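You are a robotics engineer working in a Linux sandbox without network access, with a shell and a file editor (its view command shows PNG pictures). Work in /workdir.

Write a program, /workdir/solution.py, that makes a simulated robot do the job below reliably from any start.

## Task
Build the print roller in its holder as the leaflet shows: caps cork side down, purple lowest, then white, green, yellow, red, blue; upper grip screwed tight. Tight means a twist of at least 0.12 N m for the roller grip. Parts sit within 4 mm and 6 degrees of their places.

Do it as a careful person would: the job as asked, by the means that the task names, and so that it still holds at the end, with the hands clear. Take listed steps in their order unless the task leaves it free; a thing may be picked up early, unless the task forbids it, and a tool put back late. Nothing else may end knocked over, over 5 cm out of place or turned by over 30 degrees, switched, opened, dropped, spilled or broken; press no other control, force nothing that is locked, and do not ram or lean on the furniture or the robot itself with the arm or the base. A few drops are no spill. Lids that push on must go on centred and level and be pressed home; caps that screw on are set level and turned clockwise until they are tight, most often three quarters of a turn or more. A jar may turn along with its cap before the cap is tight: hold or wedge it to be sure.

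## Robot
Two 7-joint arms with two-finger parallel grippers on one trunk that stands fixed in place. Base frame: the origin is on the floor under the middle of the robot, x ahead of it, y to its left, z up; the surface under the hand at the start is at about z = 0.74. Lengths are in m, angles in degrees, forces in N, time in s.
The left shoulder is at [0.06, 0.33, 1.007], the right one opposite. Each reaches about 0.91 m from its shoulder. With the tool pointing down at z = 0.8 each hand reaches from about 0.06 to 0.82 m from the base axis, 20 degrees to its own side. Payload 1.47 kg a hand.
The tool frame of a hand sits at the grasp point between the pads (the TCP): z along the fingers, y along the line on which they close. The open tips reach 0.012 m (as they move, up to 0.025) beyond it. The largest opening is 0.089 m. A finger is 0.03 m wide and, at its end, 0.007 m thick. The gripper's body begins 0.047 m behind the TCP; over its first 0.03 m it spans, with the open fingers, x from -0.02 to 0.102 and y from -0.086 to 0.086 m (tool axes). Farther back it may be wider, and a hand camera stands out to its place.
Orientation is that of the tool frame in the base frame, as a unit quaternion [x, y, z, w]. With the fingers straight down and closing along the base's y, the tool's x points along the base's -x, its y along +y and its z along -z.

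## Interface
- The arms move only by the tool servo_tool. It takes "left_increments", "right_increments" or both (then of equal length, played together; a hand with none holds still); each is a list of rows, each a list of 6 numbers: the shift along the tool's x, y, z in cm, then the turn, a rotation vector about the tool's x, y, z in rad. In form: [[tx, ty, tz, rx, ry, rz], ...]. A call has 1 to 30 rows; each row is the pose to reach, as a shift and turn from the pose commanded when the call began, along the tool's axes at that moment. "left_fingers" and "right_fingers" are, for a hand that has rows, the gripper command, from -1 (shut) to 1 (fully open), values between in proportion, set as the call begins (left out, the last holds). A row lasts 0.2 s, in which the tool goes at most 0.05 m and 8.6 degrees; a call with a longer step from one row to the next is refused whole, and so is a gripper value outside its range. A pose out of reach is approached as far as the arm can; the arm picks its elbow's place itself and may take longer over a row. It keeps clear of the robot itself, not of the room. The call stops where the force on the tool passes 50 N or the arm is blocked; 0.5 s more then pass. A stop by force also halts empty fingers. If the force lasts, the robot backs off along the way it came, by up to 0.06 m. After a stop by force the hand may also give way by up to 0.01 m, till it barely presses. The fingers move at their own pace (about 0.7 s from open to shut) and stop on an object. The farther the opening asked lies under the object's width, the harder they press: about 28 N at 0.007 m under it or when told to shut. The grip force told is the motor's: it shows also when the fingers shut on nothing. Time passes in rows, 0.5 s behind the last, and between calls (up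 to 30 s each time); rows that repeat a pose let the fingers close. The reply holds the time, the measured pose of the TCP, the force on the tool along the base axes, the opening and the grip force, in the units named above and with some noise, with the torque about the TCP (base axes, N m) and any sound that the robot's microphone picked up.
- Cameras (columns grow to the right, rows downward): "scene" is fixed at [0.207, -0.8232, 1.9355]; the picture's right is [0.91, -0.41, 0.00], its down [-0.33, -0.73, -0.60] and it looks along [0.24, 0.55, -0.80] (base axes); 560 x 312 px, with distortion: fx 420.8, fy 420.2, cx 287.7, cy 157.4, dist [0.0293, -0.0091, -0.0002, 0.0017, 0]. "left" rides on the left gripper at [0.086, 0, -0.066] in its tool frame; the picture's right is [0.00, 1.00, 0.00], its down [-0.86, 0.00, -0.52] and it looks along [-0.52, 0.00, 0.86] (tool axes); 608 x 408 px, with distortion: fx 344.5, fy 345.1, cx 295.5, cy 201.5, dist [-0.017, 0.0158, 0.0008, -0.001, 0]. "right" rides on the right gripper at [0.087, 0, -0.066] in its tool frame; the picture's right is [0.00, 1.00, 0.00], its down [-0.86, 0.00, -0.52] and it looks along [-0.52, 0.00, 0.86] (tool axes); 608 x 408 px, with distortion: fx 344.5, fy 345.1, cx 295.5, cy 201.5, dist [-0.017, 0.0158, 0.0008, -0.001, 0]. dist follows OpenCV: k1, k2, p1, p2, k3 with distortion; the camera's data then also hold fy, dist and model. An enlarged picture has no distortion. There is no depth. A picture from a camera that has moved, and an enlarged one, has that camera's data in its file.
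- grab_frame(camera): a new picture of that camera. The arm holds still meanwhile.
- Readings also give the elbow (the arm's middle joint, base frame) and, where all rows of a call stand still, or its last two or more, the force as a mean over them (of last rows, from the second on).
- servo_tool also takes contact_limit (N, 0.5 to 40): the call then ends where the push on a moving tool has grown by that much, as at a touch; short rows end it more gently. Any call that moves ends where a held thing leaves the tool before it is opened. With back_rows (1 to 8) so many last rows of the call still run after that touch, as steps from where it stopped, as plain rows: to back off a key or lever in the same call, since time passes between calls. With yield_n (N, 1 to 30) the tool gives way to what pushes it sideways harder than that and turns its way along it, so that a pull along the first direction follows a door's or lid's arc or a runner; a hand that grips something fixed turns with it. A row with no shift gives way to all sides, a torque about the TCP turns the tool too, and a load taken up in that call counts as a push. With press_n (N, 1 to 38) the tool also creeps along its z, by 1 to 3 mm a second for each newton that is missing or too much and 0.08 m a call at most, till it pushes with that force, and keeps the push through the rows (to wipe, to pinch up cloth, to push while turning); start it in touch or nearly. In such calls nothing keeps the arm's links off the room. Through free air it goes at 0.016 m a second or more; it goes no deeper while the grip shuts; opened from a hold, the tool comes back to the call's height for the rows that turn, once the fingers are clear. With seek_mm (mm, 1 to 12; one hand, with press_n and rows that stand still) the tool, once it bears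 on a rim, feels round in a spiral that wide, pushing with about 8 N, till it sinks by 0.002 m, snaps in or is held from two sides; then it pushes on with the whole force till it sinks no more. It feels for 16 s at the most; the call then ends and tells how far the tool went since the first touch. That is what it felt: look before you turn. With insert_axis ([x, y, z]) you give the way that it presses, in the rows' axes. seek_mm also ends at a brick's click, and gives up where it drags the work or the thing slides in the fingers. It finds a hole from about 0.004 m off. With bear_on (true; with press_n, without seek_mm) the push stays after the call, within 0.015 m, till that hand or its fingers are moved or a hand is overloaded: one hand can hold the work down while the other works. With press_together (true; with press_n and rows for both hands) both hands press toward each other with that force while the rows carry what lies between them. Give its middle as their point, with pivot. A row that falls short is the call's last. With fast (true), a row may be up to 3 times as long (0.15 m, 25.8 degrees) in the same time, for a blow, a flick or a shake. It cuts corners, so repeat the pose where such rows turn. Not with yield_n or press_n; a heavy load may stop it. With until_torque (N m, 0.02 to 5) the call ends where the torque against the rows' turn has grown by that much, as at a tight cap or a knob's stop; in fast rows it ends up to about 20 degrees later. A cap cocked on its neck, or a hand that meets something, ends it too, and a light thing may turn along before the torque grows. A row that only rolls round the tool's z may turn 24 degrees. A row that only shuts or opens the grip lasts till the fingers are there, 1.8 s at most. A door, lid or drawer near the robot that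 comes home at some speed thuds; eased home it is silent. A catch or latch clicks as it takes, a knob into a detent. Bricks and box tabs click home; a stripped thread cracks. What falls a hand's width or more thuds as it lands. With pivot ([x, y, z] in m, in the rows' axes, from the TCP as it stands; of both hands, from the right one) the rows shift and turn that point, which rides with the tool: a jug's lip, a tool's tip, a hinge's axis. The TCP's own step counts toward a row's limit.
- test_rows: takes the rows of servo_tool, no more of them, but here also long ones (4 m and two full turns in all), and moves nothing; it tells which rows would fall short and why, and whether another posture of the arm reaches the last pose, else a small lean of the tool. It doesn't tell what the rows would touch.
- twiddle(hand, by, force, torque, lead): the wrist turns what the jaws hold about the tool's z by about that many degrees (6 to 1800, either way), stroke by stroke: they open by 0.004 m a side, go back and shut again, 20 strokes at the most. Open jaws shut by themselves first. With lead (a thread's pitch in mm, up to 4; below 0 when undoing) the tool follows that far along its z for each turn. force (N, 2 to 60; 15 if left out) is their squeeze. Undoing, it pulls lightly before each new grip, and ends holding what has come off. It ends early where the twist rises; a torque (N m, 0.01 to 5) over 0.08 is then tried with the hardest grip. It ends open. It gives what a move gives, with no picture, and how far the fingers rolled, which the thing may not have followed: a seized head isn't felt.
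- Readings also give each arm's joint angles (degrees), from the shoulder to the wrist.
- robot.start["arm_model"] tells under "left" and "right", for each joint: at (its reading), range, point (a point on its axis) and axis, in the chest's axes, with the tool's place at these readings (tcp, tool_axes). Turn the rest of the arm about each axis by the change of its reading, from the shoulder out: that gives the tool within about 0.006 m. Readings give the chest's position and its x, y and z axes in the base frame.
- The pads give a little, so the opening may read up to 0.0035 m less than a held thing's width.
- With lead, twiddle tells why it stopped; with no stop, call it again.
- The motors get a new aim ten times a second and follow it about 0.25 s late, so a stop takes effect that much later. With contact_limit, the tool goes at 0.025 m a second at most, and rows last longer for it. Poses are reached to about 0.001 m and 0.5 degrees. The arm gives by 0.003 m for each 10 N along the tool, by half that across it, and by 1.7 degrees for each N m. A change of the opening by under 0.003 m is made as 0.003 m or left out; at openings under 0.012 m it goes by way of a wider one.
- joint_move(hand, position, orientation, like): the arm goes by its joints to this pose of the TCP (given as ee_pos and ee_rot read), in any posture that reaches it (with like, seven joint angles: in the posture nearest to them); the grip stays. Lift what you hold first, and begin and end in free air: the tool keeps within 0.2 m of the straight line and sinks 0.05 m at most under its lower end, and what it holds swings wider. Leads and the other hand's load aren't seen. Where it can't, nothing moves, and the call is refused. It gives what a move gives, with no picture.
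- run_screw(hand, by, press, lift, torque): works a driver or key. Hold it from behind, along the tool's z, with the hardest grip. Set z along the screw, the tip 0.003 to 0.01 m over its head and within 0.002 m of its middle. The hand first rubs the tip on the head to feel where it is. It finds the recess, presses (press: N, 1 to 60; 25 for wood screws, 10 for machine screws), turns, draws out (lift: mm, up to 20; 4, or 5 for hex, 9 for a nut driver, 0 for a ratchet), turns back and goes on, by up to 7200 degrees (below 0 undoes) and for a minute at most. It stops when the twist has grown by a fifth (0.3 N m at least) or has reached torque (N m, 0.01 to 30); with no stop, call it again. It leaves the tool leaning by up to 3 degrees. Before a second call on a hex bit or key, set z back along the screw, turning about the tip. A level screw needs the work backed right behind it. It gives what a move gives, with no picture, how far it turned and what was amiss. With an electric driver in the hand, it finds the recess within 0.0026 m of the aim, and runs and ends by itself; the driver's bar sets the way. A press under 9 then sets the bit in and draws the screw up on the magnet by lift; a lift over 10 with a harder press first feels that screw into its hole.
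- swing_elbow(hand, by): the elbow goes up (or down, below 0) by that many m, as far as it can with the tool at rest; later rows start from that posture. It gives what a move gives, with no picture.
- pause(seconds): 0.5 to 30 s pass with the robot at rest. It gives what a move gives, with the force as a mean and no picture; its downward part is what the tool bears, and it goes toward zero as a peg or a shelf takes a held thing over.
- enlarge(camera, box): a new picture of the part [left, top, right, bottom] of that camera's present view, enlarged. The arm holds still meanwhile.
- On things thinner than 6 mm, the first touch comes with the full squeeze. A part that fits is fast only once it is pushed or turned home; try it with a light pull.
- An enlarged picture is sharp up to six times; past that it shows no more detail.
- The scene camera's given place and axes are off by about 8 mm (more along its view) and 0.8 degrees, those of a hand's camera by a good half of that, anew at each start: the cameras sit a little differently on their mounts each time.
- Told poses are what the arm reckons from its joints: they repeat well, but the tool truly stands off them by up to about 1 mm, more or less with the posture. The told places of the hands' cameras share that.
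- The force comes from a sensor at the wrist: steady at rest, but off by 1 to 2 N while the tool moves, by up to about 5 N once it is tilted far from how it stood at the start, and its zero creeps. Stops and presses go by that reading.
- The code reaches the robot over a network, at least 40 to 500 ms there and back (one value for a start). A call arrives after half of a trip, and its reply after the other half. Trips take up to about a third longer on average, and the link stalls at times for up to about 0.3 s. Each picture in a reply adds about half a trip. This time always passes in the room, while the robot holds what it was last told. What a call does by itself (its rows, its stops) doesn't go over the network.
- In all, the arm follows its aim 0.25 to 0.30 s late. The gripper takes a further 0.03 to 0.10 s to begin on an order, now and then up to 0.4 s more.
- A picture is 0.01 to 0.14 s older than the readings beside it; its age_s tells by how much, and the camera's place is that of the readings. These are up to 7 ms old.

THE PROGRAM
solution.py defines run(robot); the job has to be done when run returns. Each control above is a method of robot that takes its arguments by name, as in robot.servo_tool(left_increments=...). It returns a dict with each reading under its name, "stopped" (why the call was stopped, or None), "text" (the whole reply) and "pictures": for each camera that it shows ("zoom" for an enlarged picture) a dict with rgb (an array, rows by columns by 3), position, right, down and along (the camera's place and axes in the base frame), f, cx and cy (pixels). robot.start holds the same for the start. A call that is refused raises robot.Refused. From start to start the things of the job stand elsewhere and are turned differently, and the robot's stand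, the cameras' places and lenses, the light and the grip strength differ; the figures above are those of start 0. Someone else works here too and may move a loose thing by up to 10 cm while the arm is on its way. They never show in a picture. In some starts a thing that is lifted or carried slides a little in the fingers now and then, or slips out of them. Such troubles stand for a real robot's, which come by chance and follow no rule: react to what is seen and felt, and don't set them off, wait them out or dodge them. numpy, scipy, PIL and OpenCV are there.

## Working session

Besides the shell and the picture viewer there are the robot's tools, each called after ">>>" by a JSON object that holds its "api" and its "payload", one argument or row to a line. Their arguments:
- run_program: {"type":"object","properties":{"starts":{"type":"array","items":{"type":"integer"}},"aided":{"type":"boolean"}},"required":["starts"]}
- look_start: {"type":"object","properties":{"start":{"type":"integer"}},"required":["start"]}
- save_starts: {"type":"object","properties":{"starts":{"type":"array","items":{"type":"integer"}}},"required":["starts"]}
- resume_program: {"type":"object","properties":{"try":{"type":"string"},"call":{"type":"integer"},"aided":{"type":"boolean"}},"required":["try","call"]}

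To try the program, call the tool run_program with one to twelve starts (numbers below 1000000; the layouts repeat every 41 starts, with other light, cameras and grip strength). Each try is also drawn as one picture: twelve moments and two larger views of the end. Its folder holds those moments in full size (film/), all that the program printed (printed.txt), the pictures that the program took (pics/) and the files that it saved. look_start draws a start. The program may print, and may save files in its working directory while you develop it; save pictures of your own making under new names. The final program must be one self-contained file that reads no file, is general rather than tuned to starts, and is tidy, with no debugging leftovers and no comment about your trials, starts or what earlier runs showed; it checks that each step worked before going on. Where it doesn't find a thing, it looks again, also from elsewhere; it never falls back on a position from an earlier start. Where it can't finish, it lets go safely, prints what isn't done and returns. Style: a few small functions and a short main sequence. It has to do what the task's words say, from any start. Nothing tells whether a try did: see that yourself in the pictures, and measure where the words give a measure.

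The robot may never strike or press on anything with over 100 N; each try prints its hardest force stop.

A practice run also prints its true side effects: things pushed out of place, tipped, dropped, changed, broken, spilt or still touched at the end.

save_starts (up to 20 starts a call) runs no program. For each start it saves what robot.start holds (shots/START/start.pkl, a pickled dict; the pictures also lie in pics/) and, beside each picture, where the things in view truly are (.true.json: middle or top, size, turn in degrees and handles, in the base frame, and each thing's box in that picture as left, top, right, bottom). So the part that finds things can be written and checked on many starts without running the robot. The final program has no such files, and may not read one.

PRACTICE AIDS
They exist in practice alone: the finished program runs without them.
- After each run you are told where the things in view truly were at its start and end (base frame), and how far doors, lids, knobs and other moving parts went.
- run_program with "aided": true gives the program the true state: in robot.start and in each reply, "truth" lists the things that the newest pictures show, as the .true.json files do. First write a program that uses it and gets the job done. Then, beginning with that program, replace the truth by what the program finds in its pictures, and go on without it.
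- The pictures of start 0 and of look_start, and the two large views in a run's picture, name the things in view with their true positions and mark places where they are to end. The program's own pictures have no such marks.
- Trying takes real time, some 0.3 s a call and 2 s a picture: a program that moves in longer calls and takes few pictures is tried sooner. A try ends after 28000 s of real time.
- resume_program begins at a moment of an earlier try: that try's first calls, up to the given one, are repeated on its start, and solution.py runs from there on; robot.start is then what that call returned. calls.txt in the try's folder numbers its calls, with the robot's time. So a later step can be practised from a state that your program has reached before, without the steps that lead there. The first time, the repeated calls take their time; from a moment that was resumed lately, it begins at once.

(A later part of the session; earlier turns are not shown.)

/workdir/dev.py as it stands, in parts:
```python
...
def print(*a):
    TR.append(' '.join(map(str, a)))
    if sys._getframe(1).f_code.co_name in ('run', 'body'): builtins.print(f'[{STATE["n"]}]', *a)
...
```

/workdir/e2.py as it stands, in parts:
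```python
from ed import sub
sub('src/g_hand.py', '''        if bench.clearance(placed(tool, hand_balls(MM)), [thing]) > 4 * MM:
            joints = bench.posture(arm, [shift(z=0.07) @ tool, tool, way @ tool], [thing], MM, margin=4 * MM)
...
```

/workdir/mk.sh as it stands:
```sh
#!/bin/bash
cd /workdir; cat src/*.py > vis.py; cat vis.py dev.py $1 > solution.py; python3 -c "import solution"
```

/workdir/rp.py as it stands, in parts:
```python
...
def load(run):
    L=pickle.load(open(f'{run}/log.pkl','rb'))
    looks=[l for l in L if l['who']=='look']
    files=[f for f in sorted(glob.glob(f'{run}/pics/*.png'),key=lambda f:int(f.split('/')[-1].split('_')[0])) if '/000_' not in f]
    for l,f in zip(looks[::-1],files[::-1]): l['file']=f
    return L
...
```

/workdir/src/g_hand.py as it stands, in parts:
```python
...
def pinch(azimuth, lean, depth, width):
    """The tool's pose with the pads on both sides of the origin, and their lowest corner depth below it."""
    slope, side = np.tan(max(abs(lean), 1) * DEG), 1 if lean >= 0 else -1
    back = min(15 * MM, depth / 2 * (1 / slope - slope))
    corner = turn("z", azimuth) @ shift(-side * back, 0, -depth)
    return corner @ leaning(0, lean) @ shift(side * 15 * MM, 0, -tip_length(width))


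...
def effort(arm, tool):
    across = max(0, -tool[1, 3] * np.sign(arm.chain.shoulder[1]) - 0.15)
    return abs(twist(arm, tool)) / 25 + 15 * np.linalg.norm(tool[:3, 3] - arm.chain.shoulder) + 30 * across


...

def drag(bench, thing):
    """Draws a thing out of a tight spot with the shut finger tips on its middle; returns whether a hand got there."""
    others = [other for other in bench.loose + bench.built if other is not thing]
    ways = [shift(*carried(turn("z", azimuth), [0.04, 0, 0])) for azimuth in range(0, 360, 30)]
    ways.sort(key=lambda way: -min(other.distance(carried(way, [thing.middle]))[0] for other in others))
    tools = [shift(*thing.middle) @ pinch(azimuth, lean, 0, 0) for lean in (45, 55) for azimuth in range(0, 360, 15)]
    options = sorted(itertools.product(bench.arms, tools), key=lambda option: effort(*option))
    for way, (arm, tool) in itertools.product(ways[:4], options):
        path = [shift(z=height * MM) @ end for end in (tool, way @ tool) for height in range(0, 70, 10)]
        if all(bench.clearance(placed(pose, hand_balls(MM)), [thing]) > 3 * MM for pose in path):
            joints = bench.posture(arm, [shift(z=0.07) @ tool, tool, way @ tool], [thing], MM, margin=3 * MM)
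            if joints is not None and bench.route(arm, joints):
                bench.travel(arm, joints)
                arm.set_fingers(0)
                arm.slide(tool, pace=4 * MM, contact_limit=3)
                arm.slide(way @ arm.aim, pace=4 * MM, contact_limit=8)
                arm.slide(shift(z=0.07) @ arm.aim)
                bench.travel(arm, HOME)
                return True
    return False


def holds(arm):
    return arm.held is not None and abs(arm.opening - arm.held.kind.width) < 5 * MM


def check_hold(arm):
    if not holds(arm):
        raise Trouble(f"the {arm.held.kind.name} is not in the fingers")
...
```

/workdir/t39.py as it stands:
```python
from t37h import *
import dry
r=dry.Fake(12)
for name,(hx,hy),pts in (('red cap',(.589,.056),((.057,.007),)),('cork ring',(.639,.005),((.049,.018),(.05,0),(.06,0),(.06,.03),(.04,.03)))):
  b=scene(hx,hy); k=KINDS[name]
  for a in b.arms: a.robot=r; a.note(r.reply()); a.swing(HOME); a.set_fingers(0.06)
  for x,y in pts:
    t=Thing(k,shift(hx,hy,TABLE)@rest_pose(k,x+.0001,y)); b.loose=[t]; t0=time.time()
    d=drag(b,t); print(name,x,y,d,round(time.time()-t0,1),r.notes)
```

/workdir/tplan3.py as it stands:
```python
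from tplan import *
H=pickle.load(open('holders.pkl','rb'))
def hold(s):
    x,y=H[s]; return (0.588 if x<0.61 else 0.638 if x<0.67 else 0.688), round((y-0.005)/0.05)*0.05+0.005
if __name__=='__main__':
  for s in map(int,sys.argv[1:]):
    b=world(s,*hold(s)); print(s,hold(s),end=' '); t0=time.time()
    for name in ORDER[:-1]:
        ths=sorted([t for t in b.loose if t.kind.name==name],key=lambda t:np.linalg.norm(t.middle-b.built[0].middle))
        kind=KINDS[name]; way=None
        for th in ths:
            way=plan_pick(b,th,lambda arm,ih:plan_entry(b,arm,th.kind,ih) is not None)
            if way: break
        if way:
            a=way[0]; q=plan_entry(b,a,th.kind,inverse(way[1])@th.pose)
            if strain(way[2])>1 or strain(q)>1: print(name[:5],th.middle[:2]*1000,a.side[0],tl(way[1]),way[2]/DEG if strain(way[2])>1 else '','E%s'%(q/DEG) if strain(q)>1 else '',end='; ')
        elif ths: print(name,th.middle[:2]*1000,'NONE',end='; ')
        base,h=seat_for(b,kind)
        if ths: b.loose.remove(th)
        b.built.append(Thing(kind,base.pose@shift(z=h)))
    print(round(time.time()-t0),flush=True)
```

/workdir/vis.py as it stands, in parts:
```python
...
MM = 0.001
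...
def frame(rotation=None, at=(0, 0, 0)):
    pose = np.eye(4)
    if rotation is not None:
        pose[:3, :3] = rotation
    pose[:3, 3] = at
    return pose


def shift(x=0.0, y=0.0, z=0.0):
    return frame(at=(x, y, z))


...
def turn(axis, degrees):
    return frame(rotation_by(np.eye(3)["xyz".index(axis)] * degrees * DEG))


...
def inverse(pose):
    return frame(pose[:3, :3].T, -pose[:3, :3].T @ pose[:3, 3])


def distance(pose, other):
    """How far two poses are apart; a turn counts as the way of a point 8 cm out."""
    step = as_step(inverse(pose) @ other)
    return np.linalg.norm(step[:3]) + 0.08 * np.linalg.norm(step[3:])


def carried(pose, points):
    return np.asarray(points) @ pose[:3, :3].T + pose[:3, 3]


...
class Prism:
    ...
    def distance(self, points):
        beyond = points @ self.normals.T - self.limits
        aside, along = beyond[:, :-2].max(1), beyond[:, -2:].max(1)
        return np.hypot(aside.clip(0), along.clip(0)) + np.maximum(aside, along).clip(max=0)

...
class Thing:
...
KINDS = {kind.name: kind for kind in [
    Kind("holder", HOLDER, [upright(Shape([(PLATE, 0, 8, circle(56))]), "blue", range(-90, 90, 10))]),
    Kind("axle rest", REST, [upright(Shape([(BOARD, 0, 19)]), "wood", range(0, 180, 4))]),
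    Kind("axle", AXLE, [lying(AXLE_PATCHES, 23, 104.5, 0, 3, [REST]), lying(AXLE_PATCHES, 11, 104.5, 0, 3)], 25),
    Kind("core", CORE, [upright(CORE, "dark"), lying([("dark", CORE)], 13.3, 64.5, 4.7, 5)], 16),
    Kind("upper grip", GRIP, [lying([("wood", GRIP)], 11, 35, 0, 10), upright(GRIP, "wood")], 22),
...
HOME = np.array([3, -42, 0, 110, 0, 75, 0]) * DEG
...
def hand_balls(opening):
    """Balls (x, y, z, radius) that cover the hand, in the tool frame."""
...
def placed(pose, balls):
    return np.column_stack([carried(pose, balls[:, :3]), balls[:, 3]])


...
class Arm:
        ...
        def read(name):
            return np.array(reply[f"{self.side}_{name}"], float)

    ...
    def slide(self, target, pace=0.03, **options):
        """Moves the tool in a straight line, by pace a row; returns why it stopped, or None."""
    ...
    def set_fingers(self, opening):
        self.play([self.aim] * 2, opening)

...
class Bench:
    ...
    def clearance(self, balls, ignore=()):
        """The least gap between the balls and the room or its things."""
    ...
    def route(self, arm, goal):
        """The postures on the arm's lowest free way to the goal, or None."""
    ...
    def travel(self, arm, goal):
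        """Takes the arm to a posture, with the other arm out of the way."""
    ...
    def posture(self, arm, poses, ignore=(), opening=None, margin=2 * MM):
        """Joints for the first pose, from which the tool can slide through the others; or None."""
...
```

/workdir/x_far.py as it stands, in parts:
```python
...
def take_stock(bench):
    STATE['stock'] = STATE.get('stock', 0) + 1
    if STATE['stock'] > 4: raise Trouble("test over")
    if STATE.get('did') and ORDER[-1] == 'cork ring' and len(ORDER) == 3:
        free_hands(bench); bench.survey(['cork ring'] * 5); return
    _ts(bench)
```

```bash
cd /workdir && python3 - <<'EOF'
import pickle, numpy as np
from vis import *
L=pickle.load(open('/workdir/runs/048_start1/log.pkl','rb'))
built=[e for e in L if e['who']=='look' and e['n']<=143][-1]['built']
r=[e for e in L if e['who']=='call' and e['n']==147][0]['reply']
T=frame(Rotation.from_quat(r['left_ee_rot']).as_matrix(), r['left_ee_pos'])
hb=hand_balls(0.001); b=placed(T,hb)
for n,p in built:
    d=Thing(KINDS[n],p).distance(b[:,:3])-b[:,3]; i=np.argsort(d)[:3]
    print(n, np.round(d[i]*1000,1), np.round(hb[i]*1000))
    print('  in tool', np.round(carried(inverse(T), [carried(p,[0,0,z]) for z in np.linspace(0,KINDS[n].shape.length,5)])*1000))
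EOF
grep -n "def distance" -A6 src/a_geom.py
```

```text
holder [19.5 21.5 22.9] [[  0.   8.   0.   9.]
 [  0.  10. -20.  13.]
 [-10.   5.  -2.   5.]]
  in tool [[-58.  56.  26.]
 [-49.  56.  19.]
 [-39.  56.  13.]
 [-30.  56.   6.]
 [-21.  56.  -0.]]
axle [21.8 22.7 26.8] [[  0.  10. -20.  13.]
 [  0.  30. -70.  25.]
 [  0.  28. -66.  18.]]
  in tool [[-50.  56.  21.]
 [ -7.  56.  -9.]
 [ 35.  56. -39.]
 [ 78.  56. -68.]
 [121.  56. -98.]]
core [12.8 14.9 17.1] [[  0.  30. -70.  25.]
 [  0.  10. -20.  13.]
 [  0.  28. -66.  18.]]
  in tool [[  7.  56. -19.]
 [ 34.  56. -38.]
 [ 60.  56. -56.]
 [ 87.  56. -75.]
 [113.  56. -93.]]
57:def distance(pose, other):
58-    """How far two poses are apart; a turn counts as the way of a point 8 cm out."""
59-    step = as_step(inverse(pose) @ other)
60-    return np.linalg.norm(step[:3]) + 0.08 * np.linalg.norm(step[3:])
61-
62-
63-def carried(pose, points):
```

```bash
cd /workdir && cat > e3.py <<'EOF'
import re
s=open('src/g_hand.py').read()
a=s.index('def drag('); b=s.index('def holds(')
s=s[:a]+'''def drag(bench, thing):
    """Draws a thing out of a tight spot with the shut finger tips pressed on it; returns whether a hand got there."""
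    others = [other for other in bench.loose + bench.built if other is not thing]
    ways = [shift(*carried(turn("z", azimuth), [0.04, 0, 0])) for azimuth in range(0, 360, 30)]
    ways.sort(key=lambda way: -min(other.distance(carried(way, [thing.middle]))[0] for other in others))
    tools = [shift(*thing.middle) @ pinch(azimuth, lean, 0, 0) for lean in (45, 55) for azimuth in range(0, 360, 15)]
    tools = [tool for tool in tools if all(distance(tool, other) > 0.03 for other in bench.failed)]
    options = sorted(itertools.product(bench.arms, tools), key=lambda option: effort(*option))
    hand = hand_balls(MM)
    hand[hand[:, 3] > 10 * MM, 3] += 12 * MM
    for way, (arm, tool) in itertools.product(ways[:4], options):
        path = [shift(z=height * MM) @ end for end in (tool, way @ tool) for height in range(0, 70, 10)]
        if all(bench.clearance(placed(pose, hand), [thing]) > 3 * MM for pose in path):
            joints = bench.posture(arm, [shift(z=0.07) @ tool, tool, way @ tool], [thing], MM)
            if joints is not None and bench.route(arm, joints):
                bench.failed.append(tool)
                bench.travel(arm, joints)
                arm.set_fingers(0)
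                arm.slide(tool, pace=4 * MM, contact_limit=3)
                if (arm.pose - tool)[2, 3] < 12 * MM:
                    arm.slide(way @ arm.aim, pace=3 * MM, press_n=8, insert_axis=(-tool[2, :3]).tolist())
                arm.slide(shift(z=0.07) @ arm.aim)
                bench.travel(arm, HOME)
                return True
    return False


'''+s[b:]
open('src/g_hand.py','w').write(s)
EOF
python3 e3.py; ./mk.sh; sed -i "s/t0=time.time()/t0=time.time(); b.failed=[]/; s/r.notes)/r.notes, [tl(f) for f in b.failed], [np.round(f[:3,2],2) for f in b.failed])/" t39.py; timeout 100 python3 t39.py; sed -i "s/STATE\['stock'\] > 4/STATE['stock'] > 3/" x_far.py; ./mk.sh x_far.py
```

```text
red cap 0.057 0.007 True 1.0 [] ['-90/55'] [array([-0., -1., -1.])]
cork ring 0.049 0.018 True 0.9 [] ['-90/55'] [array([-0., -1., -1.])]
cork ring 0.05 0 True 1.4 [] ['-105/55'] [array([-0., -1., -1.])]
cork ring 0.06 0 True 0.3 [] ['-90/55'] [array([-0., -1., -1.])]
cork ring 0.06 0.03 True 0.2 [] ['-60/55'] [array([ 0., -1., -1.])]
cork ring 0.04 0.03 True 0.3 [] ['-75/55'] [array([ 0., -1., -1.])]
```

>>> {"api": "run_program", "payload": {
  "starts": [1,40]
}}

```text
start 1: the program ran to its end; ended at 423 s after 205 calls; force stops 0; side effects: none; picture: runs/049_start1/film.png
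truly, at the start (base frame, m): roller axle middle [0.621, 0.208, 0.763], turned -176.0 degrees; roller core middle [0.508, -0.223, 0.804], turned 17.0 degrees; violet print cap middle [0.489, -0.372, 0.746], turned 13.0 degrees; cork ring middle [0.708, 0.017, 0.744], turned 104.0 degrees; white print cap middle [0.565, 0.29, 0.746], turned -165.0 degrees; cork ring middle [0.754, 0.389, 0.744], turned 171.0 degrees; green print cap middle [0.734, -0.197, 0.746], turned -101.0 degrees; cork ring middle [0.743, -0.114, 0.744], turned 143.0 degrees; yellow print cap middle [0.498, 0.127, 0.746], turned 134.0 degrees; cork ring middle [0.737, 0.283, 0.744], turned 42.0 degrees; red print cap middle [0.691, 0.099, 0.746], turned -165.0 degrees; cork ring middle [0.61, -0.092, 0.744], turned 49.0 degrees; blue print cap middle [0.523, -0.043, 0.746], turned -113.0 degrees; end disc middle [0.646, 0.393, 0.744], turned 13.0 degrees; roller grip middle [0.647, -0.169, 0.751], turned -27.0 degrees; axle rest middle [0.601, 0.207, 0.749], turned -86.0 degrees
truly, at the end (base frame, m): roller axle middle [0.589, 0.055, 0.853], turned -30.0 degrees; roller core middle [0.589, 0.055, 0.882], turned 90.0 degrees; violet print cap middle [0.489, -0.372, 0.746], turned 13.0 degrees; cork ring middle [0.708, 0.017, 0.744], turned 104.0 degrees; white print cap middle [0.565, 0.29, 0.746], turned -165.0 degrees; cork ring middle [0.754, 0.389, 0.744], turned 171.0 degrees; green print cap middle [0.734, -0.197, 0.746], turned -101.0 degrees; cork ring middle [0.743, -0.114, 0.744], turned 143.0 degrees; yellow print cap middle [0.498, 0.127, 0.746], turned 134.0 degrees; cork ring middle [0.737, 0.283, 0.744], turned 42.0 degrees; red print cap middle [0.589, 0.055, 0.832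], turned -150.0 degrees; cork ring middle [0.61, -0.092, 0.744], turned 49.0 degrees; blue print cap middle [0.523, -0.043, 0.746], turned -113.0 degrees; end disc middle [0.646, 0.393, 0.744], turned 13.0 degrees; roller grip middle [0.647, -0.169, 0.751], turned -27.0 degrees
[117] Setback: test drop 0.040 -105.
[152] Setback: the red cap had to be drawn out of a tight spot.
[205] The roller is built and its upper grip is tight.

start 40: the program ran to its end; ended at 379 s after 203 calls; force stops 0; side effects: none; picture: runs/049_start40/film.png
truly, at the start (base frame, m): roller axle middle [0.658, 0.169, 0.763], turned -179.0 degrees; roller core middle [0.612, 0.084, 0.804], turned -23.0 degrees; violet print cap middle [0.696, -0.171, 0.746], turned -156.0 degrees; cork ring middle [0.795, 0.09, 0.744], turned -83.0 degrees; white print cap middle [0.486, 0.043, 0.746], turned -41.0 degrees; cork ring middle [0.803, 0.311, 0.744], turned -152.0 degrees; green print cap middle [0.628, -0.37, 0.746], turned -8.0 degrees; cork ring middle [0.725, -0.029, 0.744], turned -168.0 degrees; yellow print cap middle [0.697, 0.267, 0.746], turned -153.0 degrees; cork ring middle [0.473, 0.188, 0.744], turned -64.0 degrees; red print cap middle [0.705, 0.476, 0.746], turned 57.0 degrees; cork ring middle [0.549, -0.167, 0.744], turned 180.0 degrees; blue print cap middle [0.723, -0.39, 0.746], turned -38.0 degrees; end disc middle [0.733, 0.031, 0.744], turned -19.0 degrees; roller grip middle [0.767, -0.3, 0.751], turned -8.0 degrees; axle rest middle [0.638, 0.168, 0.749], turned -89.0 degrees
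truly, at the end (base frame, m): roller axle middle [0.639, 0.005, 0.853], turned 30.0 degrees; roller core middle [0.639, 0.005, 0.882], turned 30.0 degrees; violet print cap middle [0.696, -0.171, 0.746], turned -156.0 degrees; cork ring middle [0.795, 0.09, 0.744], turned -83.0 degrees; white print cap middle [0.486, 0.043, 0.746], turned -41.0 degrees; cork ring middle [0.803, 0.311, 0.744], turned -152.0 degrees; green print cap middle [0.628, -0.37, 0.746], turned -8.0 degrees; cork ring middle [0.725, -0.029, 0.744], turned -168.0 degrees; yellow print cap middle [0.697, 0.267, 0.746], turned -153.0 degrees; cork ring middle [0.727, 0.03, 0.744], turned -134.0 degrees; red print cap middle [0.705, 0.476, 0.746], turned 57.0 degrees; cork ring middle [0.549, -0.167, 0.744], turned 180.0 degrees; blue print cap middle [0.723, -0.39, 0.746], turned -38.0 degrees; end disc middle [0.758, 0.045, 0.744], turned -17.0 degrees; roller grip middle [0.767, -0.3, 0.751], turned -8.0 degrees
[129] Setback: test drop 0.028 -90.
[163] Setback: the cork ring had to be drawn out of a tight spot.
[196] Setback: the fingers touched something beside the cork ring.
[196] Setback: test over.
[196] Setback: test over.
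[196] Setback: test over.
[202] Not done: putting the cork ring on, tightening the upper grip.
```

```bash
cd /workdir; grep -h "drag\|examine \[\|  ! \|^pick\|Setback" runs/049_start1/trace.txt runs/049_start40/trace.txt | cut -c1-200
```

```text
pick [59-67] t=142 cpu=0.2 (array([622.2, 207.6, 762.9]), 'opening 25.3')
  ! 74 servo_tool stopped in row 5 (left hand): the force on the tool changed by as much as was asked; the c []
pick [81-89] t=187 cpu=0.3 (array([ 508. , -223.3,  804.8]), 'opening 16.1')
  ! 94 servo_tool stopped in row 13 (right hand): the force on the tool changed by as much as was asked; the []
pick [102-110] t=235 cpu=0.3 (array([691.1,  99. , 746. ]), 'opening 41.2')
Setback: test drop 0.040 -105.
Bench.examine [142-144] t=295 cpu=2.5 ('red cap', True, array([652.1,  64. , 745.6]), 0)
drag [144-152] t=323 cpu=0.9 (True, array([652.1,  64. , 745.6]))
Setback: the red cap had to be drawn out of a tight spot.
Bench.examine [177-179] t=366 cpu=1.8 ('red cap', True, array([690.7,  66.2, 745.7]), 0)
pick [179-187] t=386 cpu=0.2 (array([690.8,  65.2, 746.1]), 'opening 40.7')
pick [57-65] t=127 cpu=0.2 (array([656.9, 167.7, 763.1]), 'opening 25.2')
  ! 77 servo_tool stopped in row 6 (left hand): the force on the tool changed by as much as was asked; the c []
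pick [87-96] t=198 cpu=0.4 (array([610.3,  82.8, 804.5]), 'opening 16.0')
  ! 107 servo_tool stopped in row 13 (left hand): the force on the tool changed by as much as was asked; the  []
pick [114-121] t=242 cpu=0.2 (array([471. , 187.3, 744.2]), 'opening 30.0')
Setback: test drop 0.028 -90.
Bench.examine [152-155] t=296 cpu=2.6 ('cork ring', True, array([693.2,  11.3, 744.4]), 0)
drag [155-163] t=321 cpu=1.0 (True, array([693.2,  11.3, 744.4]))
Setback: the cork ring had to be drawn out of a tight spot.
Bench.examine [186-189] t=355 cpu=2.0 ('cork ring', True, array([725.4,  28.4, 743.9]), 0)
  ! 195 servo_tool stopped in row 8 (left hand): the force on the tool changed by as much as was asked; the c []
pick [189-196] RAISED Trouble('the fingers touched something beside the cork ring')
Setback: the fingers touched something beside the cork ring.
Setback: test over.
Setback: test over.
Setback: test over.
```

```bash
cd /workdir && ./mk.sh && cp vis.py solution.py && cp vis.py final_v4.py && rm -rf src_v4 && cp -r src src_v4 && awk 'length>120' solution.py | wc -l && wc -l solution.py && python3 -m pyflakes solution.py 2>&1 | head; grep -n "open(\|pickle\|imwrite\|truth" solution.py; head -30 solution.py; timeout 200 python3 dry.py 33 3 2>&1 | tail -8; cmp vis.py solution.py
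```

```text
0
1523 solution.py
python3.13: No module named pyflakes
"""Builds the print roller in its holder.

The hands' cameras are calibrated on the holder, and the table is surveyed for the parts. Each part is picked up,
measured in the fingers against the top of what is built, lowered into place and checked from the side. The upper
grip is screwed on last. After a setback the table is surveyed afresh, and the work goes on from what is built.
"""
import collections
import functools
import heapq
import itertools

import cv2
import numpy as np
from scipy.optimize import least_squares
from scipy.spatial.transform import Rotation

MM = 0.001
DEG = np.pi / 180
UP = np.array([0.0, 0.0, 1.0])


# ---------------------------------------------------------------- poses (4 x 4 matrices)

def frame(rotation=None, at=(0, 0, 0)):
    pose = np.eye(4)
    if rotation is not None:
        pose[:3, :3] = rotation
    pose[:3, 3] = at
    return pose

33 379 10 [] [] {0.02: 3, 0.04: 94} OK
3 330 9 [] [] {0.02: 3, 0.04: 91} OK
```

```bash
cd /workdir; for r in 041 042 045 047 048 049; do for d in runs/${r}_*; do echo "$d pics=$(ls $d/pics/*.png | wc -l) calls=$(wc -l < $d/calls.txt) $(ls -l --time-style=+%H:%M:%S -tr $d/pics/*.png | sed -n '1p;$p' | awk '{print $6}' | tr '\n' ' ') $(date -r $d/film.png +%H:%M:%S)"; done; done; nproc; uptime
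```

```text
runs/041_start26 pics=0 calls=1068  00:00:00
runs/042_start48 pics=0 calls=436  00:00:00
runs/042_start49 pics=0 calls=458  00:00:00
runs/042_start50 pics=0 calls=444  00:00:00
runs/042_start51 pics=0 calls=492  00:00:00
runs/042_start52 pics=0 calls=445  00:00:00
runs/042_start53 pics=0 calls=566  00:00:00
runs/042_start54 pics=0 calls=423  00:00:00
runs/042_start55 pics=0 calls=454  00:00:00
runs/042_start56 pics=0 calls=457  00:00:00
runs/042_start67 pics=0 calls=504  00:00:00
runs/042_start68 pics=0 calls=437  00:00:00
runs/042_start69 pics=0 calls=430  00:00:00
runs/045_start30 pics=0 calls=480  00:00:00
runs/045_start31 pics=0 calls=451  00:00:00
runs/045_start32 pics=0 calls=437  00:00:00
runs/045_start33 pics=0 calls=1357  00:00:00
runs/045_start34 pics=0 calls=461  00:00:00
runs/045_start35 pics=0 calls=524  00:00:00
runs/045_start36 pics=0 calls=472  00:00:00
runs/045_start37 pics=0 calls=513  00:00:00
runs/045_start38 pics=0 calls=493  00:00:00
runs/045_start39 pics=0 calls=428  00:00:00
runs/045_start40 pics=0 calls=771  00:00:00
runs/047_start1 pics=85 calls=300 00:00:00 00:00:00  00:00:00
runs/047_start33 pics=52 calls=229 00:00:00 00:00:00  00:00:00
runs/047_start40 pics=56 calls=214 00:00:00 00:00:00  00:00:00
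runs/047_start74 pics=40 calls=278 00:00:00 00:00:00  00:00:00
runs/048_start1 pics=63 calls=224 00:00:00 00:00:00  00:00:00
runs/048_start40 pics=60 calls=226 00:00:00 00:00:00  00:00:00
runs/049_start1 pics=55 calls=205 00:00:00 00:00:00  00:00:00
runs/049_start40 pics=51 calls=202 00:00:00 00:00:00  00:00:00
2
 23:43:10 up  1:44,  0 users,  load average: 0.27, 0.08, 0.03ls: cannot access 'runs/041_start26/pics/*.png': No such file or directory
ls: cannot access 'runs/041_start26/pics/*.png': No such file or directory
ls: cannot access 'runs/042_start48/pics/*.png': No such file or directory
ls: cannot access 'runs/042_start48/pics/*.png': No such file or directory
ls: cannot access 'runs/042_start49/pics/*.png': No such file or directory
ls: cannot access 'runs/042_start49/pics/*.png': No such file or directory
ls: cannot access 'runs/042_start50/pics/*.png': No such file or directory
ls: cannot access 'runs/042_start50/pics/*.png': No such file or directory
ls: cannot access 'runs/042_start51/pics/*.png': No such file or directory
ls: cannot access 'runs/042_start51/pics/*.png': No such file or directory
ls: cannot access 'runs/042_start52/pics/*.png': No such file or directory
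ls: cannot access 'runs/042_start52/pics/*.png': No such file or directory
ls: cannot access 'runs/042_start53/pics/*.png': No such file or directory
ls: cannot access 'runs/042_start53/pics/*.png': No such file or directory
ls: cannot access 'runs/042_start54/pics/*.png': No such file or directory
ls: cannot access 'runs/042_start54/pics/*.png': No such file or directory
ls: cannot access 'runs/042_start55/pics/*.png': No such file or directory
ls: cannot access 'runs/042_start55/pics/*.png': No such file or directory
ls: cannot access 'runs/042_start56/pics/*.png': No such file or directory
ls: cannot access 'runs/042_start56/pics/*.png': No such file or directory
ls: cannot access 'runs/042_start67/pics/*.png': No such file or directory
ls: cannot access 'runs/042_start67/pics/*.png': No such file or directory
ls: cannot access 'runs/042_start68/pics/*.png': No such file or directory
ls: cannot access 'runs/042_start68/pics/*.png': No such file or directory
ls: cannot access 'runs/042_start69/pics/*.png': No such file or directory
ls: cannot access 'runs/042_start69/pics/*.png': No such file or directory
ls: cannot access 'runs/045_start30/pics/*.png': No such file or directory
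ls: cannot access 'runs/045_start30/pics/*.png': No such file or directory
ls: cannot access 'runs/045_start31/pics/*.png': No such file or directory
ls: cannot access 'runs/045_start31/pics/*.png': No such file or directory
ls: cannot access 'runs/045_start32/pics/*.png': No such file or directory
ls: cannot access 'runs/045_start32/pics/*.png': No such file or directory
ls: cannot access 'runs/045_start33/pics/*.png': No such file or directory
ls: cannot access 'runs/045_start33/pics/*.png': No such file or directory
ls: cannot access 'runs/045_start34/pics/*.png': No such file or directory
ls: cannot access 'runs/045_start34/pics/*.png': No such file or directory
ls: cannot access 'runs/045_start35/pics/*.png': No such file or directory
ls: cannot access 'runs/045_start35/pics/*.png': No such file or directory
ls: cannot access 'runs/045_start36/pics/*.png': No such file or directory
ls: cannot access 'runs/045_start36/pics/*.png': No such file or directory
ls: cannot access 'runs/045_start37/pics/*.png': No such file or directory
ls: cannot access 'runs/045_start37/pics/*.png': No such file or directory
ls: cannot access 'runs/045_start38/pics/*.png': No such file or directory
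ls: cannot access 'runs/045_start38/pics/*.png': No such file or directory
ls: cannot access 'runs/045_start39/pics/*.png': No such file or directory
ls: cannot access 'runs/045_start39/pics/*.png': No such file or directory
ls: cannot access 'runs/045_start40/pics/*.png': No such file or directory
ls: cannot access 'runs/045_start40/pics/*.png': No such file or directory
```

>>> {"api": "run_program", "payload": {
  "starts": [115,116,117,118,119,120]
}}

```text
start 115: the program ran to its end; ended at 1025 s after 527 calls; force stops 0; side effects: none; picture: runs/050_start115/film.png
truly, at the start (base frame, m): roller axle middle [0.724, 0.205, 0.763], turned -180.0 degrees; roller core middle [0.538, -0.16, 0.804], turned 82.0 degrees; violet print cap middle [0.667, -0.323, 0.746], turned 2.0 degrees; cork ring middle [0.739, -0.185, 0.744], turned 7.0 degrees; white print cap middle [0.489, 0.211, 0.746], turned 97.0 degrees; cork ring middle [0.794, 0.4, 0.744], turned 133.0 degrees; green print cap middle [0.765, -0.327, 0.746], turned -61.0 degrees; cork ring middle [0.726, -0.051, 0.744], turned -93.0 degrees; yellow print cap middle [0.602, 0.277, 0.746], turned 159.0 degrees; cork ring middle [0.587, 0.091, 0.744], turned 146.0 degrees; red print cap middle [0.796, 0.107, 0.746], turned 46.0 degrees; cork ring middle [0.728, 0.146, 0.744], turned 9.0 degrees; blue print cap middle [0.625, -0.083, 0.746], turned -85.0 degrees; end disc middle [0.87, 0.43, 0.744], turned 11.0 degrees; roller grip middle [0.853, -0.271, 0.751], turned 16.0 degrees; axle rest middle [0.704, 0.205, 0.749], turned -90.0 degrees
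truly, at the end (base frame, m): roller axle middle [0.689, 0.055, 0.853], turned 26.0 degrees; roller core middle [0.689, 0.055, 0.882], turned 145.0 degrees; violet print cap middle [0.689, 0.055, 0.832], turned 25.0 degrees; cork ring middle [0.689, 0.055, 0.901], turned 8.0 degrees; white print cap middle [0.689, 0.055, 0.852], turned 85.0 degrees; green print cap middle [0.688, 0.055, 0.871], turned -35.0 degrees; cork ring middle [0.689, 0.055, 0.862], turned -95.0 degrees; yellow print cap middle [0.688, 0.055, 0.891], turned 145.0 degrees; cork ring middle [0.689, 0.054, 0.881], turned 143.0 degrees; red print cap middle [0.689, 0.055, 0.911], turned 24.0 degrees; cork ring middle [0.689, 0.054, 0.842], turned 78.0 degrees; blue print cap middle [0.688, 0.055, 0.931], turned -95.0 degrees; end disc middle [0.688, 0.055, 0.941], turned -35.0 degrees; roller grip middle [0.689, 0.055, 0.982], turned -74.0 degrees
The roller is built and its upper grip is tight.

start 116: the program ran to its end; ended at 924 s after 481 calls; force stops 0; side effects: none; picture: runs/050_start116/film.png
truly, at the start (base frame, m): roller axle middle [0.624, 0.251, 0.763], turned -180.0 degrees; roller core middle [0.522, -0.058, 0.804], turned 73.0 degrees; violet print cap middle [0.733, -0.241, 0.746], turned 64.0 degrees; cork ring middle [0.553, -0.171, 0.744], turned -13.0 degrees; white print cap middle [0.618, 0.335, 0.746], turned 61.0 degrees; green print cap middle [0.692, 0.145, 0.746], turned -164.0 degrees; cork ring middle [0.505, -0.327, 0.744], turned 54.0 degrees; yellow print cap middle [0.445, 0.266, 0.746], turned 13.0 degrees; cork ring middle [0.731, 0.002, 0.744], turned -105.0 degrees; red print cap middle [0.413, 0.375, 0.746], turned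 84.0 degrees; cork ring middle [0.569, -0.391, 0.744], turned -145.0 degrees; blue print cap middle [0.634, -0.246, 0.746], turned -108.0 degrees; end disc middle [0.714, 0.474, 0.744], turned -156.0 degrees; roller grip middle [0.665, -0.002, 0.751], turned -81.0 degrees; axle rest middle [0.605, 0.251, 0.749], turned -90.0 degrees; white bottle cap middle [0.559, -0.469, 0.746], turned 77.0 degrees
truly, at the end (base frame, m): roller axle middle [0.589, 0.055, 0.853], turned -34.0 degrees; roller core middle [0.589, 0.055, 0.882], turned 87.0 degrees; violet print cap middle [0.589, 0.055, 0.832], turned 87.0 degrees; cork ring middle [0.589, 0.055, 0.862], turned -4.0 degrees; white print cap middle [0.589, 0.055, 0.852], turned 27.0 degrees; cork ring middle [0.589, 0.054, 0.881], turned 175.0 degrees; green print cap middle [0.589, 0.055, 0.871], turned -154.0 degrees; yellow print cap middle [0.589, 0.055, 0.891], turned -33.0 degrees; cork ring middle [0.589, 0.054, 0.842], turned -102.0 degrees; red print cap middle [0.589, 0.055, 0.911], turned 86.0 degrees; blue print cap middle [0.589, 0.055, 0.931], turned -94.0 degrees; end disc middle [0.589, 0.055, 0.941], turned 146.0 degrees; roller grip middle [0.589, 0.055, 0.982], turned -114.0 degrees
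Setback: the purple cap is not in the fingers.
The roller is built and its upper grip is tight.

start 117: the program ran to its end; ended at 837 s after 436 calls; force stops 0; side effects: none; picture: runs/050_start117/film.png
truly, at the start (base frame, m): roller axle middle [0.586, 0.261, 0.763], turned -179.0 degrees; roller core middle [0.703, 0.178, 0.804], turned 130.0 degrees; violet print cap middle [0.663, -0.228, 0.746], turned 70.0 degrees; cork ring middle [0.554, 0.008, 0.744], turned -133.0 degrees; white print cap middle [0.581, 0.392, 0.746], turned -100.0 degrees; cork ring middle [0.621, 0.329, 0.744], turned -84.0 degrees; green print cap middle [0.602, -0.12, 0.746], turned -93.0 degrees; cork ring middle [0.601, -0.356, 0.744], turned 167.0 degrees; yellow print cap middle [0.718, 0.099, 0.746], turned -39.0 degrees; cork ring middle [0.661, 0.525, 0.744], turned 116.0 degrees; red print cap middle [0.463, 0.406, 0.746], turned 7.0 degrees; cork ring middle [0.727, -0.204, 0.744], turned -123.0 degrees; blue print cap middle [0.552, 0.186, 0.746], turned 88.0 degrees; end disc middle [0.744, 0.426, 0.744], turned -95.0 degrees; roller grip middle [0.469, 0.124, 0.751], turned -148.0 degrees; axle rest middle [0.566, 0.26, 0.749], turned -89.0 degrees
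truly, at the end (base frame, m): roller axle middle [0.589, 0.105, 0.853], turned -34.0 degrees; roller core middle [0.589, 0.105, 0.882], turned 144.0 degrees; violet print cap middle [0.589, 0.105, 0.832], turned 84.0 degrees; cork ring middle [0.589, 0.105, 0.842], turned -130.0 degrees; white print cap middle [0.589, 0.105, 0.852], turned -156.0 degrees; cork ring middle [0.589, 0.105, 0.862], turned -102.0 degrees; green print cap middle [0.589, 0.105, 0.871], turned -97.0 degrees; yellow print cap middle [0.589, 0.105, 0.891], turned -36.0 degrees; cork ring middle [0.589, 0.105, 0.901], turned 85.0 degrees; red print cap middle [0.589, 0.105, 0.911], turned -37.0 degrees; cork ring middle [0.589, 0.105, 0.881], turned -105.0 degrees; blue print cap middle [0.589, 0.105, 0.931], turned 84.0 degrees; end disc middle [0.589, 0.105, 0.941], turned -157.0 degrees; roller grip middle [0.589, 0.105, 0.982], turned -115.0 degrees
The roller is built and its upper grip is tight.

start 118: the program ran to its end; ended at 805 s after 434 calls; force stops 0; side effects: none; picture: runs/050_start118/film.png
truly, at the start (base frame, m): roller axle middle [0.624, 0.22, 0.763], turned 174.0 degrees; roller core middle [0.652, 0.147, 0.804], turned -155.0 degrees; violet print cap middle [0.66, -0.057, 0.746], turned -51.0 degrees; cork ring middle [0.501, -0.005, 0.744], turned -90.0 degrees; white print cap middle [0.829, 0.454, 0.746], turned 104.0 degrees; cork ring middle [0.495, 0.4, 0.744], turned -168.0 degrees; green print cap middle [0.498, -0.09, 0.746], turned -150.0 degrees; cork ring middle [0.566, -0.18, 0.744], turned 29.0 degrees; yellow print cap middle [0.5, 0.117, 0.746], turned -71.0 degrees; cork ring middle [0.56, 0.508, 0.744], turned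 148.0 degrees; red print cap middle [0.412, 0.141, 0.746], turned -28.0 degrees; cork ring middle [0.511, 0.055, 0.744], turned 177.0 degrees; blue print cap middle [0.707, 0.076, 0.746], turned 34.0 degrees; end disc middle [0.548, 0.323, 0.744], turned -52.0 degrees; roller grip middle [0.591, -0.333, 0.751], turned 76.0 degrees; axle rest middle [0.604, 0.222, 0.749], turned -96.0 degrees
truly, at the end (base frame, m): roller axle middle [0.589, 0.055, 0.853], turned -34.0 degrees; roller core middle [0.589, 0.055, 0.882], turned -154.0 degrees; violet print cap middle [0.589, 0.055, 0.832], turned -34.0 degrees; cork ring middle [0.589, 0.055, 0.862], turned -94.0 degrees; white print cap middle [0.589, 0.055, 0.852], turned 86.0 degrees; cork ring middle [0.59, 0.054, 0.901], turned 138.0 degrees; green print cap middle [0.589, 0.055, 0.871], turned -154.0 degrees; cork ring middle [0.589, 0.055, 0.881], turned 57.0 degrees; yellow print cap middle [0.59, 0.055, 0.891], turned -94.0 degrees; cork ring middle [0.589, 0.055, 0.921], turned 108.0 degrees; red print cap middle [0.589, 0.055, 0.911], turned -34.0 degrees; cork ring middle [0.59, 0.055, 0.842], turned 176.0 degrees; blue print cap middle [0.589, 0.055, 0.931], turned 25.0 degrees; end disc middle [0.59, 0.055, 0.941], turned -94.0 degrees; roller grip middle [0.589, 0.055, 0.982], turned -114.0 degrees
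The roller is built and its upper grip is tight.

start 119: the program ran to its end; ended at 905 s after 447 calls; force stops 0; side effects: none; picture: runs/050_start119/film.png
truly, at the start (base frame, m): roller axle middle [0.581, 0.126, 0.763], turned 176.0 degrees; roller core middle [0.658, -0.231, 0.804], turned -95.0 degrees; violet print cap middle [0.535, -0.15, 0.746], turned 100.0 degrees; cork ring middle [0.549, -0.214, 0.744], turned 17.0 degrees; white print cap middle [0.592, 0.3, 0.746], turned -94.0 degrees; cork ring middle [0.804, 0.232, 0.744], turned -140.0 degrees; green print cap middle [0.7, -0.032, 0.746], turned -154.0 degrees; cork ring middle [0.656, -0.445, 0.744], turned -52.0 degrees; yellow print cap middle [0.431, 0.189, 0.746], turned -150.0 degrees; cork ring middle [0.733, 0.141, 0.744], turned -126.0 degrees; red print cap middle [0.522, 0.326, 0.746], turned -49.0 degrees; cork ring middle [0.656, -0.157, 0.744], turned 106.0 degrees; blue print cap middle [0.727, -0.27, 0.746], turned -72.0 degrees; end disc middle [0.487, 0.033, 0.744], turned 2.0 degrees; roller grip middle [0.572, -0.33, 0.751], turned -166.0 degrees; axle rest middle [0.561, 0.127, 0.749], turned -94.0 degrees
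truly, at the end (base frame, m): roller axle middle [0.589, -0.045, 0.853], turned -34.0 degrees; roller core middle [0.589, -0.045, 0.882], turned -93.0 degrees; violet print cap middle [0.589, -0.045, 0.832], turned 87.0 degrees; cork ring middle [0.589, -0.044, 0.862], turned 30.0 degrees; white print cap middle [0.589, -0.044, 0.852], turned -153.0 degrees; green print cap middle [0.589, -0.044, 0.871], turned 147.0 degrees; yellow print cap middle [0.589, -0.045, 0.891], turned -152.0 degrees; cork ring middle [0.589, -0.045, 0.881], turned -146.0 degrees; red print cap middle [0.589, -0.045, 0.911], turned -93.0 degrees; cork ring middle [0.589, -0.045, 0.842], turned 103.0 degrees; blue print cap middle [0.589, -0.044, 0.931], turned -33.0 degrees; end disc middle [0.589, -0.045, 0.941], turned -33.0 degrees; roller grip middle [0.589, -0.045, 0.982], turned 166.0 degrees
The roller is built and its upper grip is tight.

start 120: the program ran to its end; ended at 875 s after 481 calls; force stops 0; side effects: none; picture: runs/050_start120/film.png
truly, at the start (base frame, m): roller axle middle [0.605, 0.207, 0.763], turned -174.0 degrees; roller core middle [0.505, -0.345, 0.804], turned -157.0 degrees; violet print cap middle [0.654, -0.182, 0.746], turned 49.0 degrees; cork ring middle [0.728, 0.011, 0.744], turned -75.0 degrees; white print cap middle [0.557, 0.315, 0.746], turned -7.0 degrees; cork ring middle [0.718, 0.331, 0.744], turned -99.0 degrees; green print cap middle [0.698, -0.257, 0.746], turned 110.0 degrees; cork ring middle [0.672, -0.019, 0.744], turned -153.0 degrees; yellow print cap middle [0.723, 0.401, 0.746], turned 68.0 degrees; cork ring middle [0.864, 0.428, 0.744], turned 133.0 degrees; red print cap middle [0.453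, 0.434, 0.746], turned -162.0 degrees; cork ring middle [0.728, -0.163, 0.744], turned 95.0 degrees; blue print cap middle [0.498, -0.169, 0.746], turned -169.0 degrees; end disc middle [0.631, 0.317, 0.744], turned 167.0 degrees; roller grip middle [0.498, -0.058, 0.751], turned -58.0 degrees; axle rest middle [0.586, 0.205, 0.749], turned -84.0 degrees
truly, at the end (base frame, m): roller axle middle [0.589, 0.055, 0.853], turned -34.0 degrees; roller core middle [0.589, 0.055, 0.882], turned -90.0 degrees; violet print cap middle [0.589, 0.055, 0.832], turned 90.0 degrees; white print cap middle [0.59, 0.055, 0.852], turned -31.0 degrees; green print cap middle [0.589, 0.054, 0.871], turned 149.0 degrees; cork ring middle [0.589, 0.055, 0.842], turned -143.0 degrees; yellow print cap middle [0.589, 0.055, 0.891], turned 30.0 degrees; cork ring middle [0.589, 0.055, 0.921], turned 141.0 degrees; red print cap middle [0.589, 0.054, 0.911], turned 150.0 degrees; blue print cap middle [0.589, 0.055, 0.931], turned -150.0 degrees; end disc middle [0.589, 0.055, 0.941], turned 150.0 degrees; roller grip middle [0.589, 0.055, 0.982], turned -174.0 degrees
Setback: the cork ring is not in the fingers.
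The roller is built and its upper grip is tight.
```

```bash
cd /workdir; cmp solution.py final_v4.py && echo same
```

```text
same
```

>>> {"api": "run_program", "payload": {
  "starts": [121,122,123,124]
}}

```text
start 121: the program ran to its end; ended at 986 s after 482 calls; force stops 0; side effects: none; picture: runs/051_start121/film.png
truly, at the start (base frame, m): roller axle middle [0.605, 0.223, 0.763], turned 176.0 degrees; roller core middle [0.571, -0.411, 0.804], turned -178.0 degrees; violet print cap middle [0.596, -0.347, 0.746], turned 74.0 degrees; cork ring middle [0.519, -0.156, 0.744], turned -8.0 degrees; white print cap middle [0.505, 0.297, 0.746], turned 100.0 degrees; cork ring middle [0.381, 0.023, 0.744], turned -51.0 degrees; green print cap middle [0.753, -0.179, 0.746], turned -68.0 degrees; cork ring middle [0.579, -0.055, 0.744], turned 169.0 degrees; yellow print cap middle [0.709, 0.457, 0.746], turned 89.0 degrees; cork ring middle [0.469, 0.016, 0.744], turned -13.0 degrees; red print cap middle [0.578, 0.435, 0.746], turned 18.0 degrees; cork ring middle [0.547, -0.228, 0.744], turned -16.0 degrees; blue print cap middle [0.596, -0.147, 0.746], turned 17.0 degrees; end disc middle [0.672, 0.53, 0.744], turned 140.0 degrees; roller grip middle [0.712, -0.277, 0.751], turned -113.0 degrees; axle rest middle [0.586, 0.224, 0.749], turned -94.0 degrees
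truly, at the end (base frame, m): roller axle middle [0.589, 0.055, 0.853], turned -34.0 degrees; roller core middle [0.589, 0.055, 0.882], turned -97.0 degrees; violet print cap middle [0.589, 0.055, 0.832], turned 143.0 degrees; cork ring middle [0.589, 0.055, 0.901], turned 17.0 degrees; white print cap middle [0.589, 0.055, 0.852], turned 82.0 degrees; cork ring middle [0.589, 0.055, 0.881], turned -72.0 degrees; green print cap middle [0.588, 0.055, 0.871], turned -37.0 degrees; cork ring middle [0.589, 0.055, 0.842], turned 158.0 degrees; yellow print cap middle [0.588, 0.055, 0.891], turned 22.0 degrees; cork ring middle [0.588, 0.055, 0.862], turned -23.0 degrees; red print cap middle [0.589, 0.055, 0.911], turned -37.0 degrees; cork ring middle [0.589, 0.055, 0.921], turned 7.0 degrees; blue print cap middle [0.589, 0.055, 0.931], turned 23.0 degrees; end disc middle [0.589, 0.055, 0.941], turned 83.0 degrees; roller grip middle [0.589, 0.055, 0.982], turned -117.0 degrees
Setback: the purple cap is not in the fingers.
The roller is built and its upper grip is tight.

start 122: the program ran to its end; ended at 941 s after 489 calls; force stops 0; side effects: none; picture: runs/051_start122/film.png
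truly, at the start (base frame, m): roller axle middle [0.658, 0.169, 0.763], turned -179.0 degrees; roller core middle [0.612, 0.084, 0.804], turned -23.0 degrees; violet print cap middle [0.696, -0.171, 0.746], turned -156.0 degrees; cork ring middle [0.795, 0.09, 0.744], turned -83.0 degrees; white print cap middle [0.486, 0.043, 0.746], turned -41.0 degrees; cork ring middle [0.803, 0.311, 0.744], turned -152.0 degrees; green print cap middle [0.628, -0.37, 0.746], turned -8.0 degrees; cork ring middle [0.725, -0.029, 0.744], turned -168.0 degrees; yellow print cap middle [0.697, 0.267, 0.746], turned -153.0 degrees; cork ring middle [0.473, 0.188, 0.744], turned -64.0 degrees; red print cap middle [0.705, 0.476, 0.746], turned 57.0 degrees; cork ring middle [0.549, -0.167, 0.744], turned 180.0 degrees; blue print cap middle [0.723, -0.39, 0.746], turned -38.0 degrees; end disc middle [0.733, 0.031, 0.744], turned -19.0 degrees; roller grip middle [0.767, -0.3, 0.751], turned -8.0 degrees; axle rest middle [0.638, 0.168, 0.749], turned -89.0 degrees
truly, at the end (base frame, m): roller axle middle [0.639, 0.005, 0.853], turned 26.0 degrees; roller core middle [0.639, 0.006, 0.882], turned 25.0 degrees; violet print cap middle [0.639, 0.005, 0.832], turned -156.0 degrees; white print cap middle [0.639, 0.005, 0.852], turned -35.0 degrees; green print cap middle [0.639, 0.006, 0.871], turned 24.0 degrees; cork ring middle [0.638, 0.005, 0.842], turned 96.0 degrees; yellow print cap middle [0.638, 0.006, 0.891], turned 145.0 degrees; cork ring middle [0.639, 0.006, 0.901], turned -78.0 degrees; red print cap middle [0.639, 0.006, 0.911], turned 25.0 degrees; cork ring middle [0.639, 0.006, 0.881], turned -172.0 degrees; blue print cap middle [0.639, 0.006, 0.931],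 turned -35.0 degrees; end disc middle [0.639, 0.006, 0.941], turned 25.0 degrees; roller grip middle [0.639, 0.005, 0.982], turned -114.0 degrees
The roller is built and its upper grip is tight.

start 123: the program ran to its end; ended at 874 s after 467 calls; force stops 0; side effects: none; picture: runs/051_start123/film.png
truly, at the start (base frame, m): roller axle middle [0.689, 0.174, 0.763], turned -172.0 degrees; roller core middle [0.74, -0.429, 0.804], turned -24.0 degrees; violet print cap middle [0.608, -0.146, 0.746], turned 178.0 degrees; cork ring middle [0.585, -0.209, 0.744], turned -7.0 degrees; white print cap middle [0.528, 0.395, 0.746], turned -57.0 degrees; cork ring middle [0.702, 0.414, 0.744], turned 147.0 degrees; green print cap middle [0.711, -0.215, 0.746], turned 104.0 degrees; cork ring middle [0.801, -0.308, 0.744], turned 147.0 degrees; yellow print cap middle [0.514, 0.152, 0.746], turned -117.0 degrees; cork ring middle [0.48, 0.249, 0.744], turned 12.0 degrees; red print cap middle [0.68, 0.29, 0.746], turned 93.0 degrees; cork ring middle [0.807, -0.41, 0.744], turned -110.0 degrees; blue print cap middle [0.537, -0.362, 0.746], turned 179.0 degrees; end disc middle [0.751, -0.023, 0.744], turned -7.0 degrees; roller grip middle [0.614, -0.44, 0.751], turned -76.0 degrees; axle rest middle [0.669, 0.171, 0.749], turned -82.0 degrees
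truly, at the end (base frame, m): roller axle middle [0.639, 0.005, 0.853], turned -34.0 degrees; roller core middle [0.639, 0.005, 0.882], turned 26.0 degrees; violet print cap middle [0.639, 0.005, 0.832], turned -154.0 degrees; white print cap middle [0.64, 0.005, 0.852], turned -94.0 degrees; cork ring middle [0.64, 0.006, 0.901], turned 113.0 degrees; green print cap middle [0.639, 0.006, 0.871], turned 146.0 degrees; yellow print cap middle [0.64, 0.006, 0.891], turned -154.0 degrees; cork ring middle [0.639, 0.005, 0.862], turned -16.0 degrees; red print cap middle [0.639, 0.006, 0.911], turned 85.0 degrees; blue print cap middle [0.639, 0.006, 0.931], turned -154.0 degrees; end disc middle [0.639, 0.006, 0.941], turned -34.0 degrees; roller grip middle [0.639, 0.005, 0.982], turned -133.0 degrees
Setback: the green cap is not in the fingers.
The roller is built and its upper grip is tight.

start 124: the program ran to its end; ended at 896 s after 446 calls; force stops 0; side effects: none; picture: runs/051_start124/film.png
truly, at the start (base frame, m): roller axle middle [0.621, 0.208, 0.763], turned -176.0 degrees; roller core middle [0.508, -0.223, 0.804], turned 17.0 degrees; violet print cap middle [0.489, -0.372, 0.746], turned 13.0 degrees; cork ring middle [0.708, 0.017, 0.744], turned 104.0 degrees; white print cap middle [0.565, 0.29, 0.746], turned -165.0 degrees; cork ring middle [0.754, 0.389, 0.744], turned 171.0 degrees; green print cap middle [0.734, -0.197, 0.746], turned -101.0 degrees; cork ring middle [0.743, -0.114, 0.744], turned 143.0 degrees; yellow print cap middle [0.498, 0.127, 0.746], turned 134.0 degrees; cork ring middle [0.737, 0.283, 0.744], turned 42.0 degrees; red print cap middle [0.691, 0.099, 0.746], turned -165.0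 degrees; cork ring middle [0.61, -0.092, 0.744], turned 49.0 degrees; blue print cap middle [0.523, -0.043, 0.746], turned -113.0 degrees; end disc middle [0.646, 0.393, 0.744], turned 13.0 degrees; roller grip middle [0.647, -0.169, 0.751], turned -27.0 degrees; axle rest middle [0.601, 0.207, 0.749], turned -86.0 degrees
truly, at the end (base frame, m): roller axle middle [0.589, 0.055, 0.853], turned -34.0 degrees; roller core middle [0.589, 0.055, 0.882], turned 88.0 degrees; violet print cap middle [0.589, 0.055, 0.832], turned 28.0 degrees; cork ring middle [0.589, 0.056, 0.842], turned 105.0 degrees; white print cap middle [0.589, 0.055, 0.852], turned 147.0 degrees; cork ring middle [0.589, 0.056, 0.921], turned 129.0 degrees; green print cap middle [0.589, 0.056, 0.871], turned -92.0 degrees; cork ring middle [0.589, 0.056, 0.881], turned 169.0 degrees; yellow print cap middle [0.589, 0.056, 0.891], turned 148.0 degrees; cork ring middle [0.589, 0.056, 0.901], turned 16.0 degrees; red print cap middle [0.589, 0.056, 0.911], turned -92.0 degrees; cork ring middle [0.589, 0.055, 0.862], turned 78.0 degrees; blue print cap middle [0.589, 0.055, 0.931], turned -94.0 degrees; end disc middle [0.589, 0.055, 0.941], turned -34.0 degrees; roller grip middle [0.589, 0.055, 0.982], turned -114.0 degrees
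The roller is built and its upper grip is tight.
```

```bash
cd /workdir; cmp solution.py final_v4.py && echo same
```

```text
same
```

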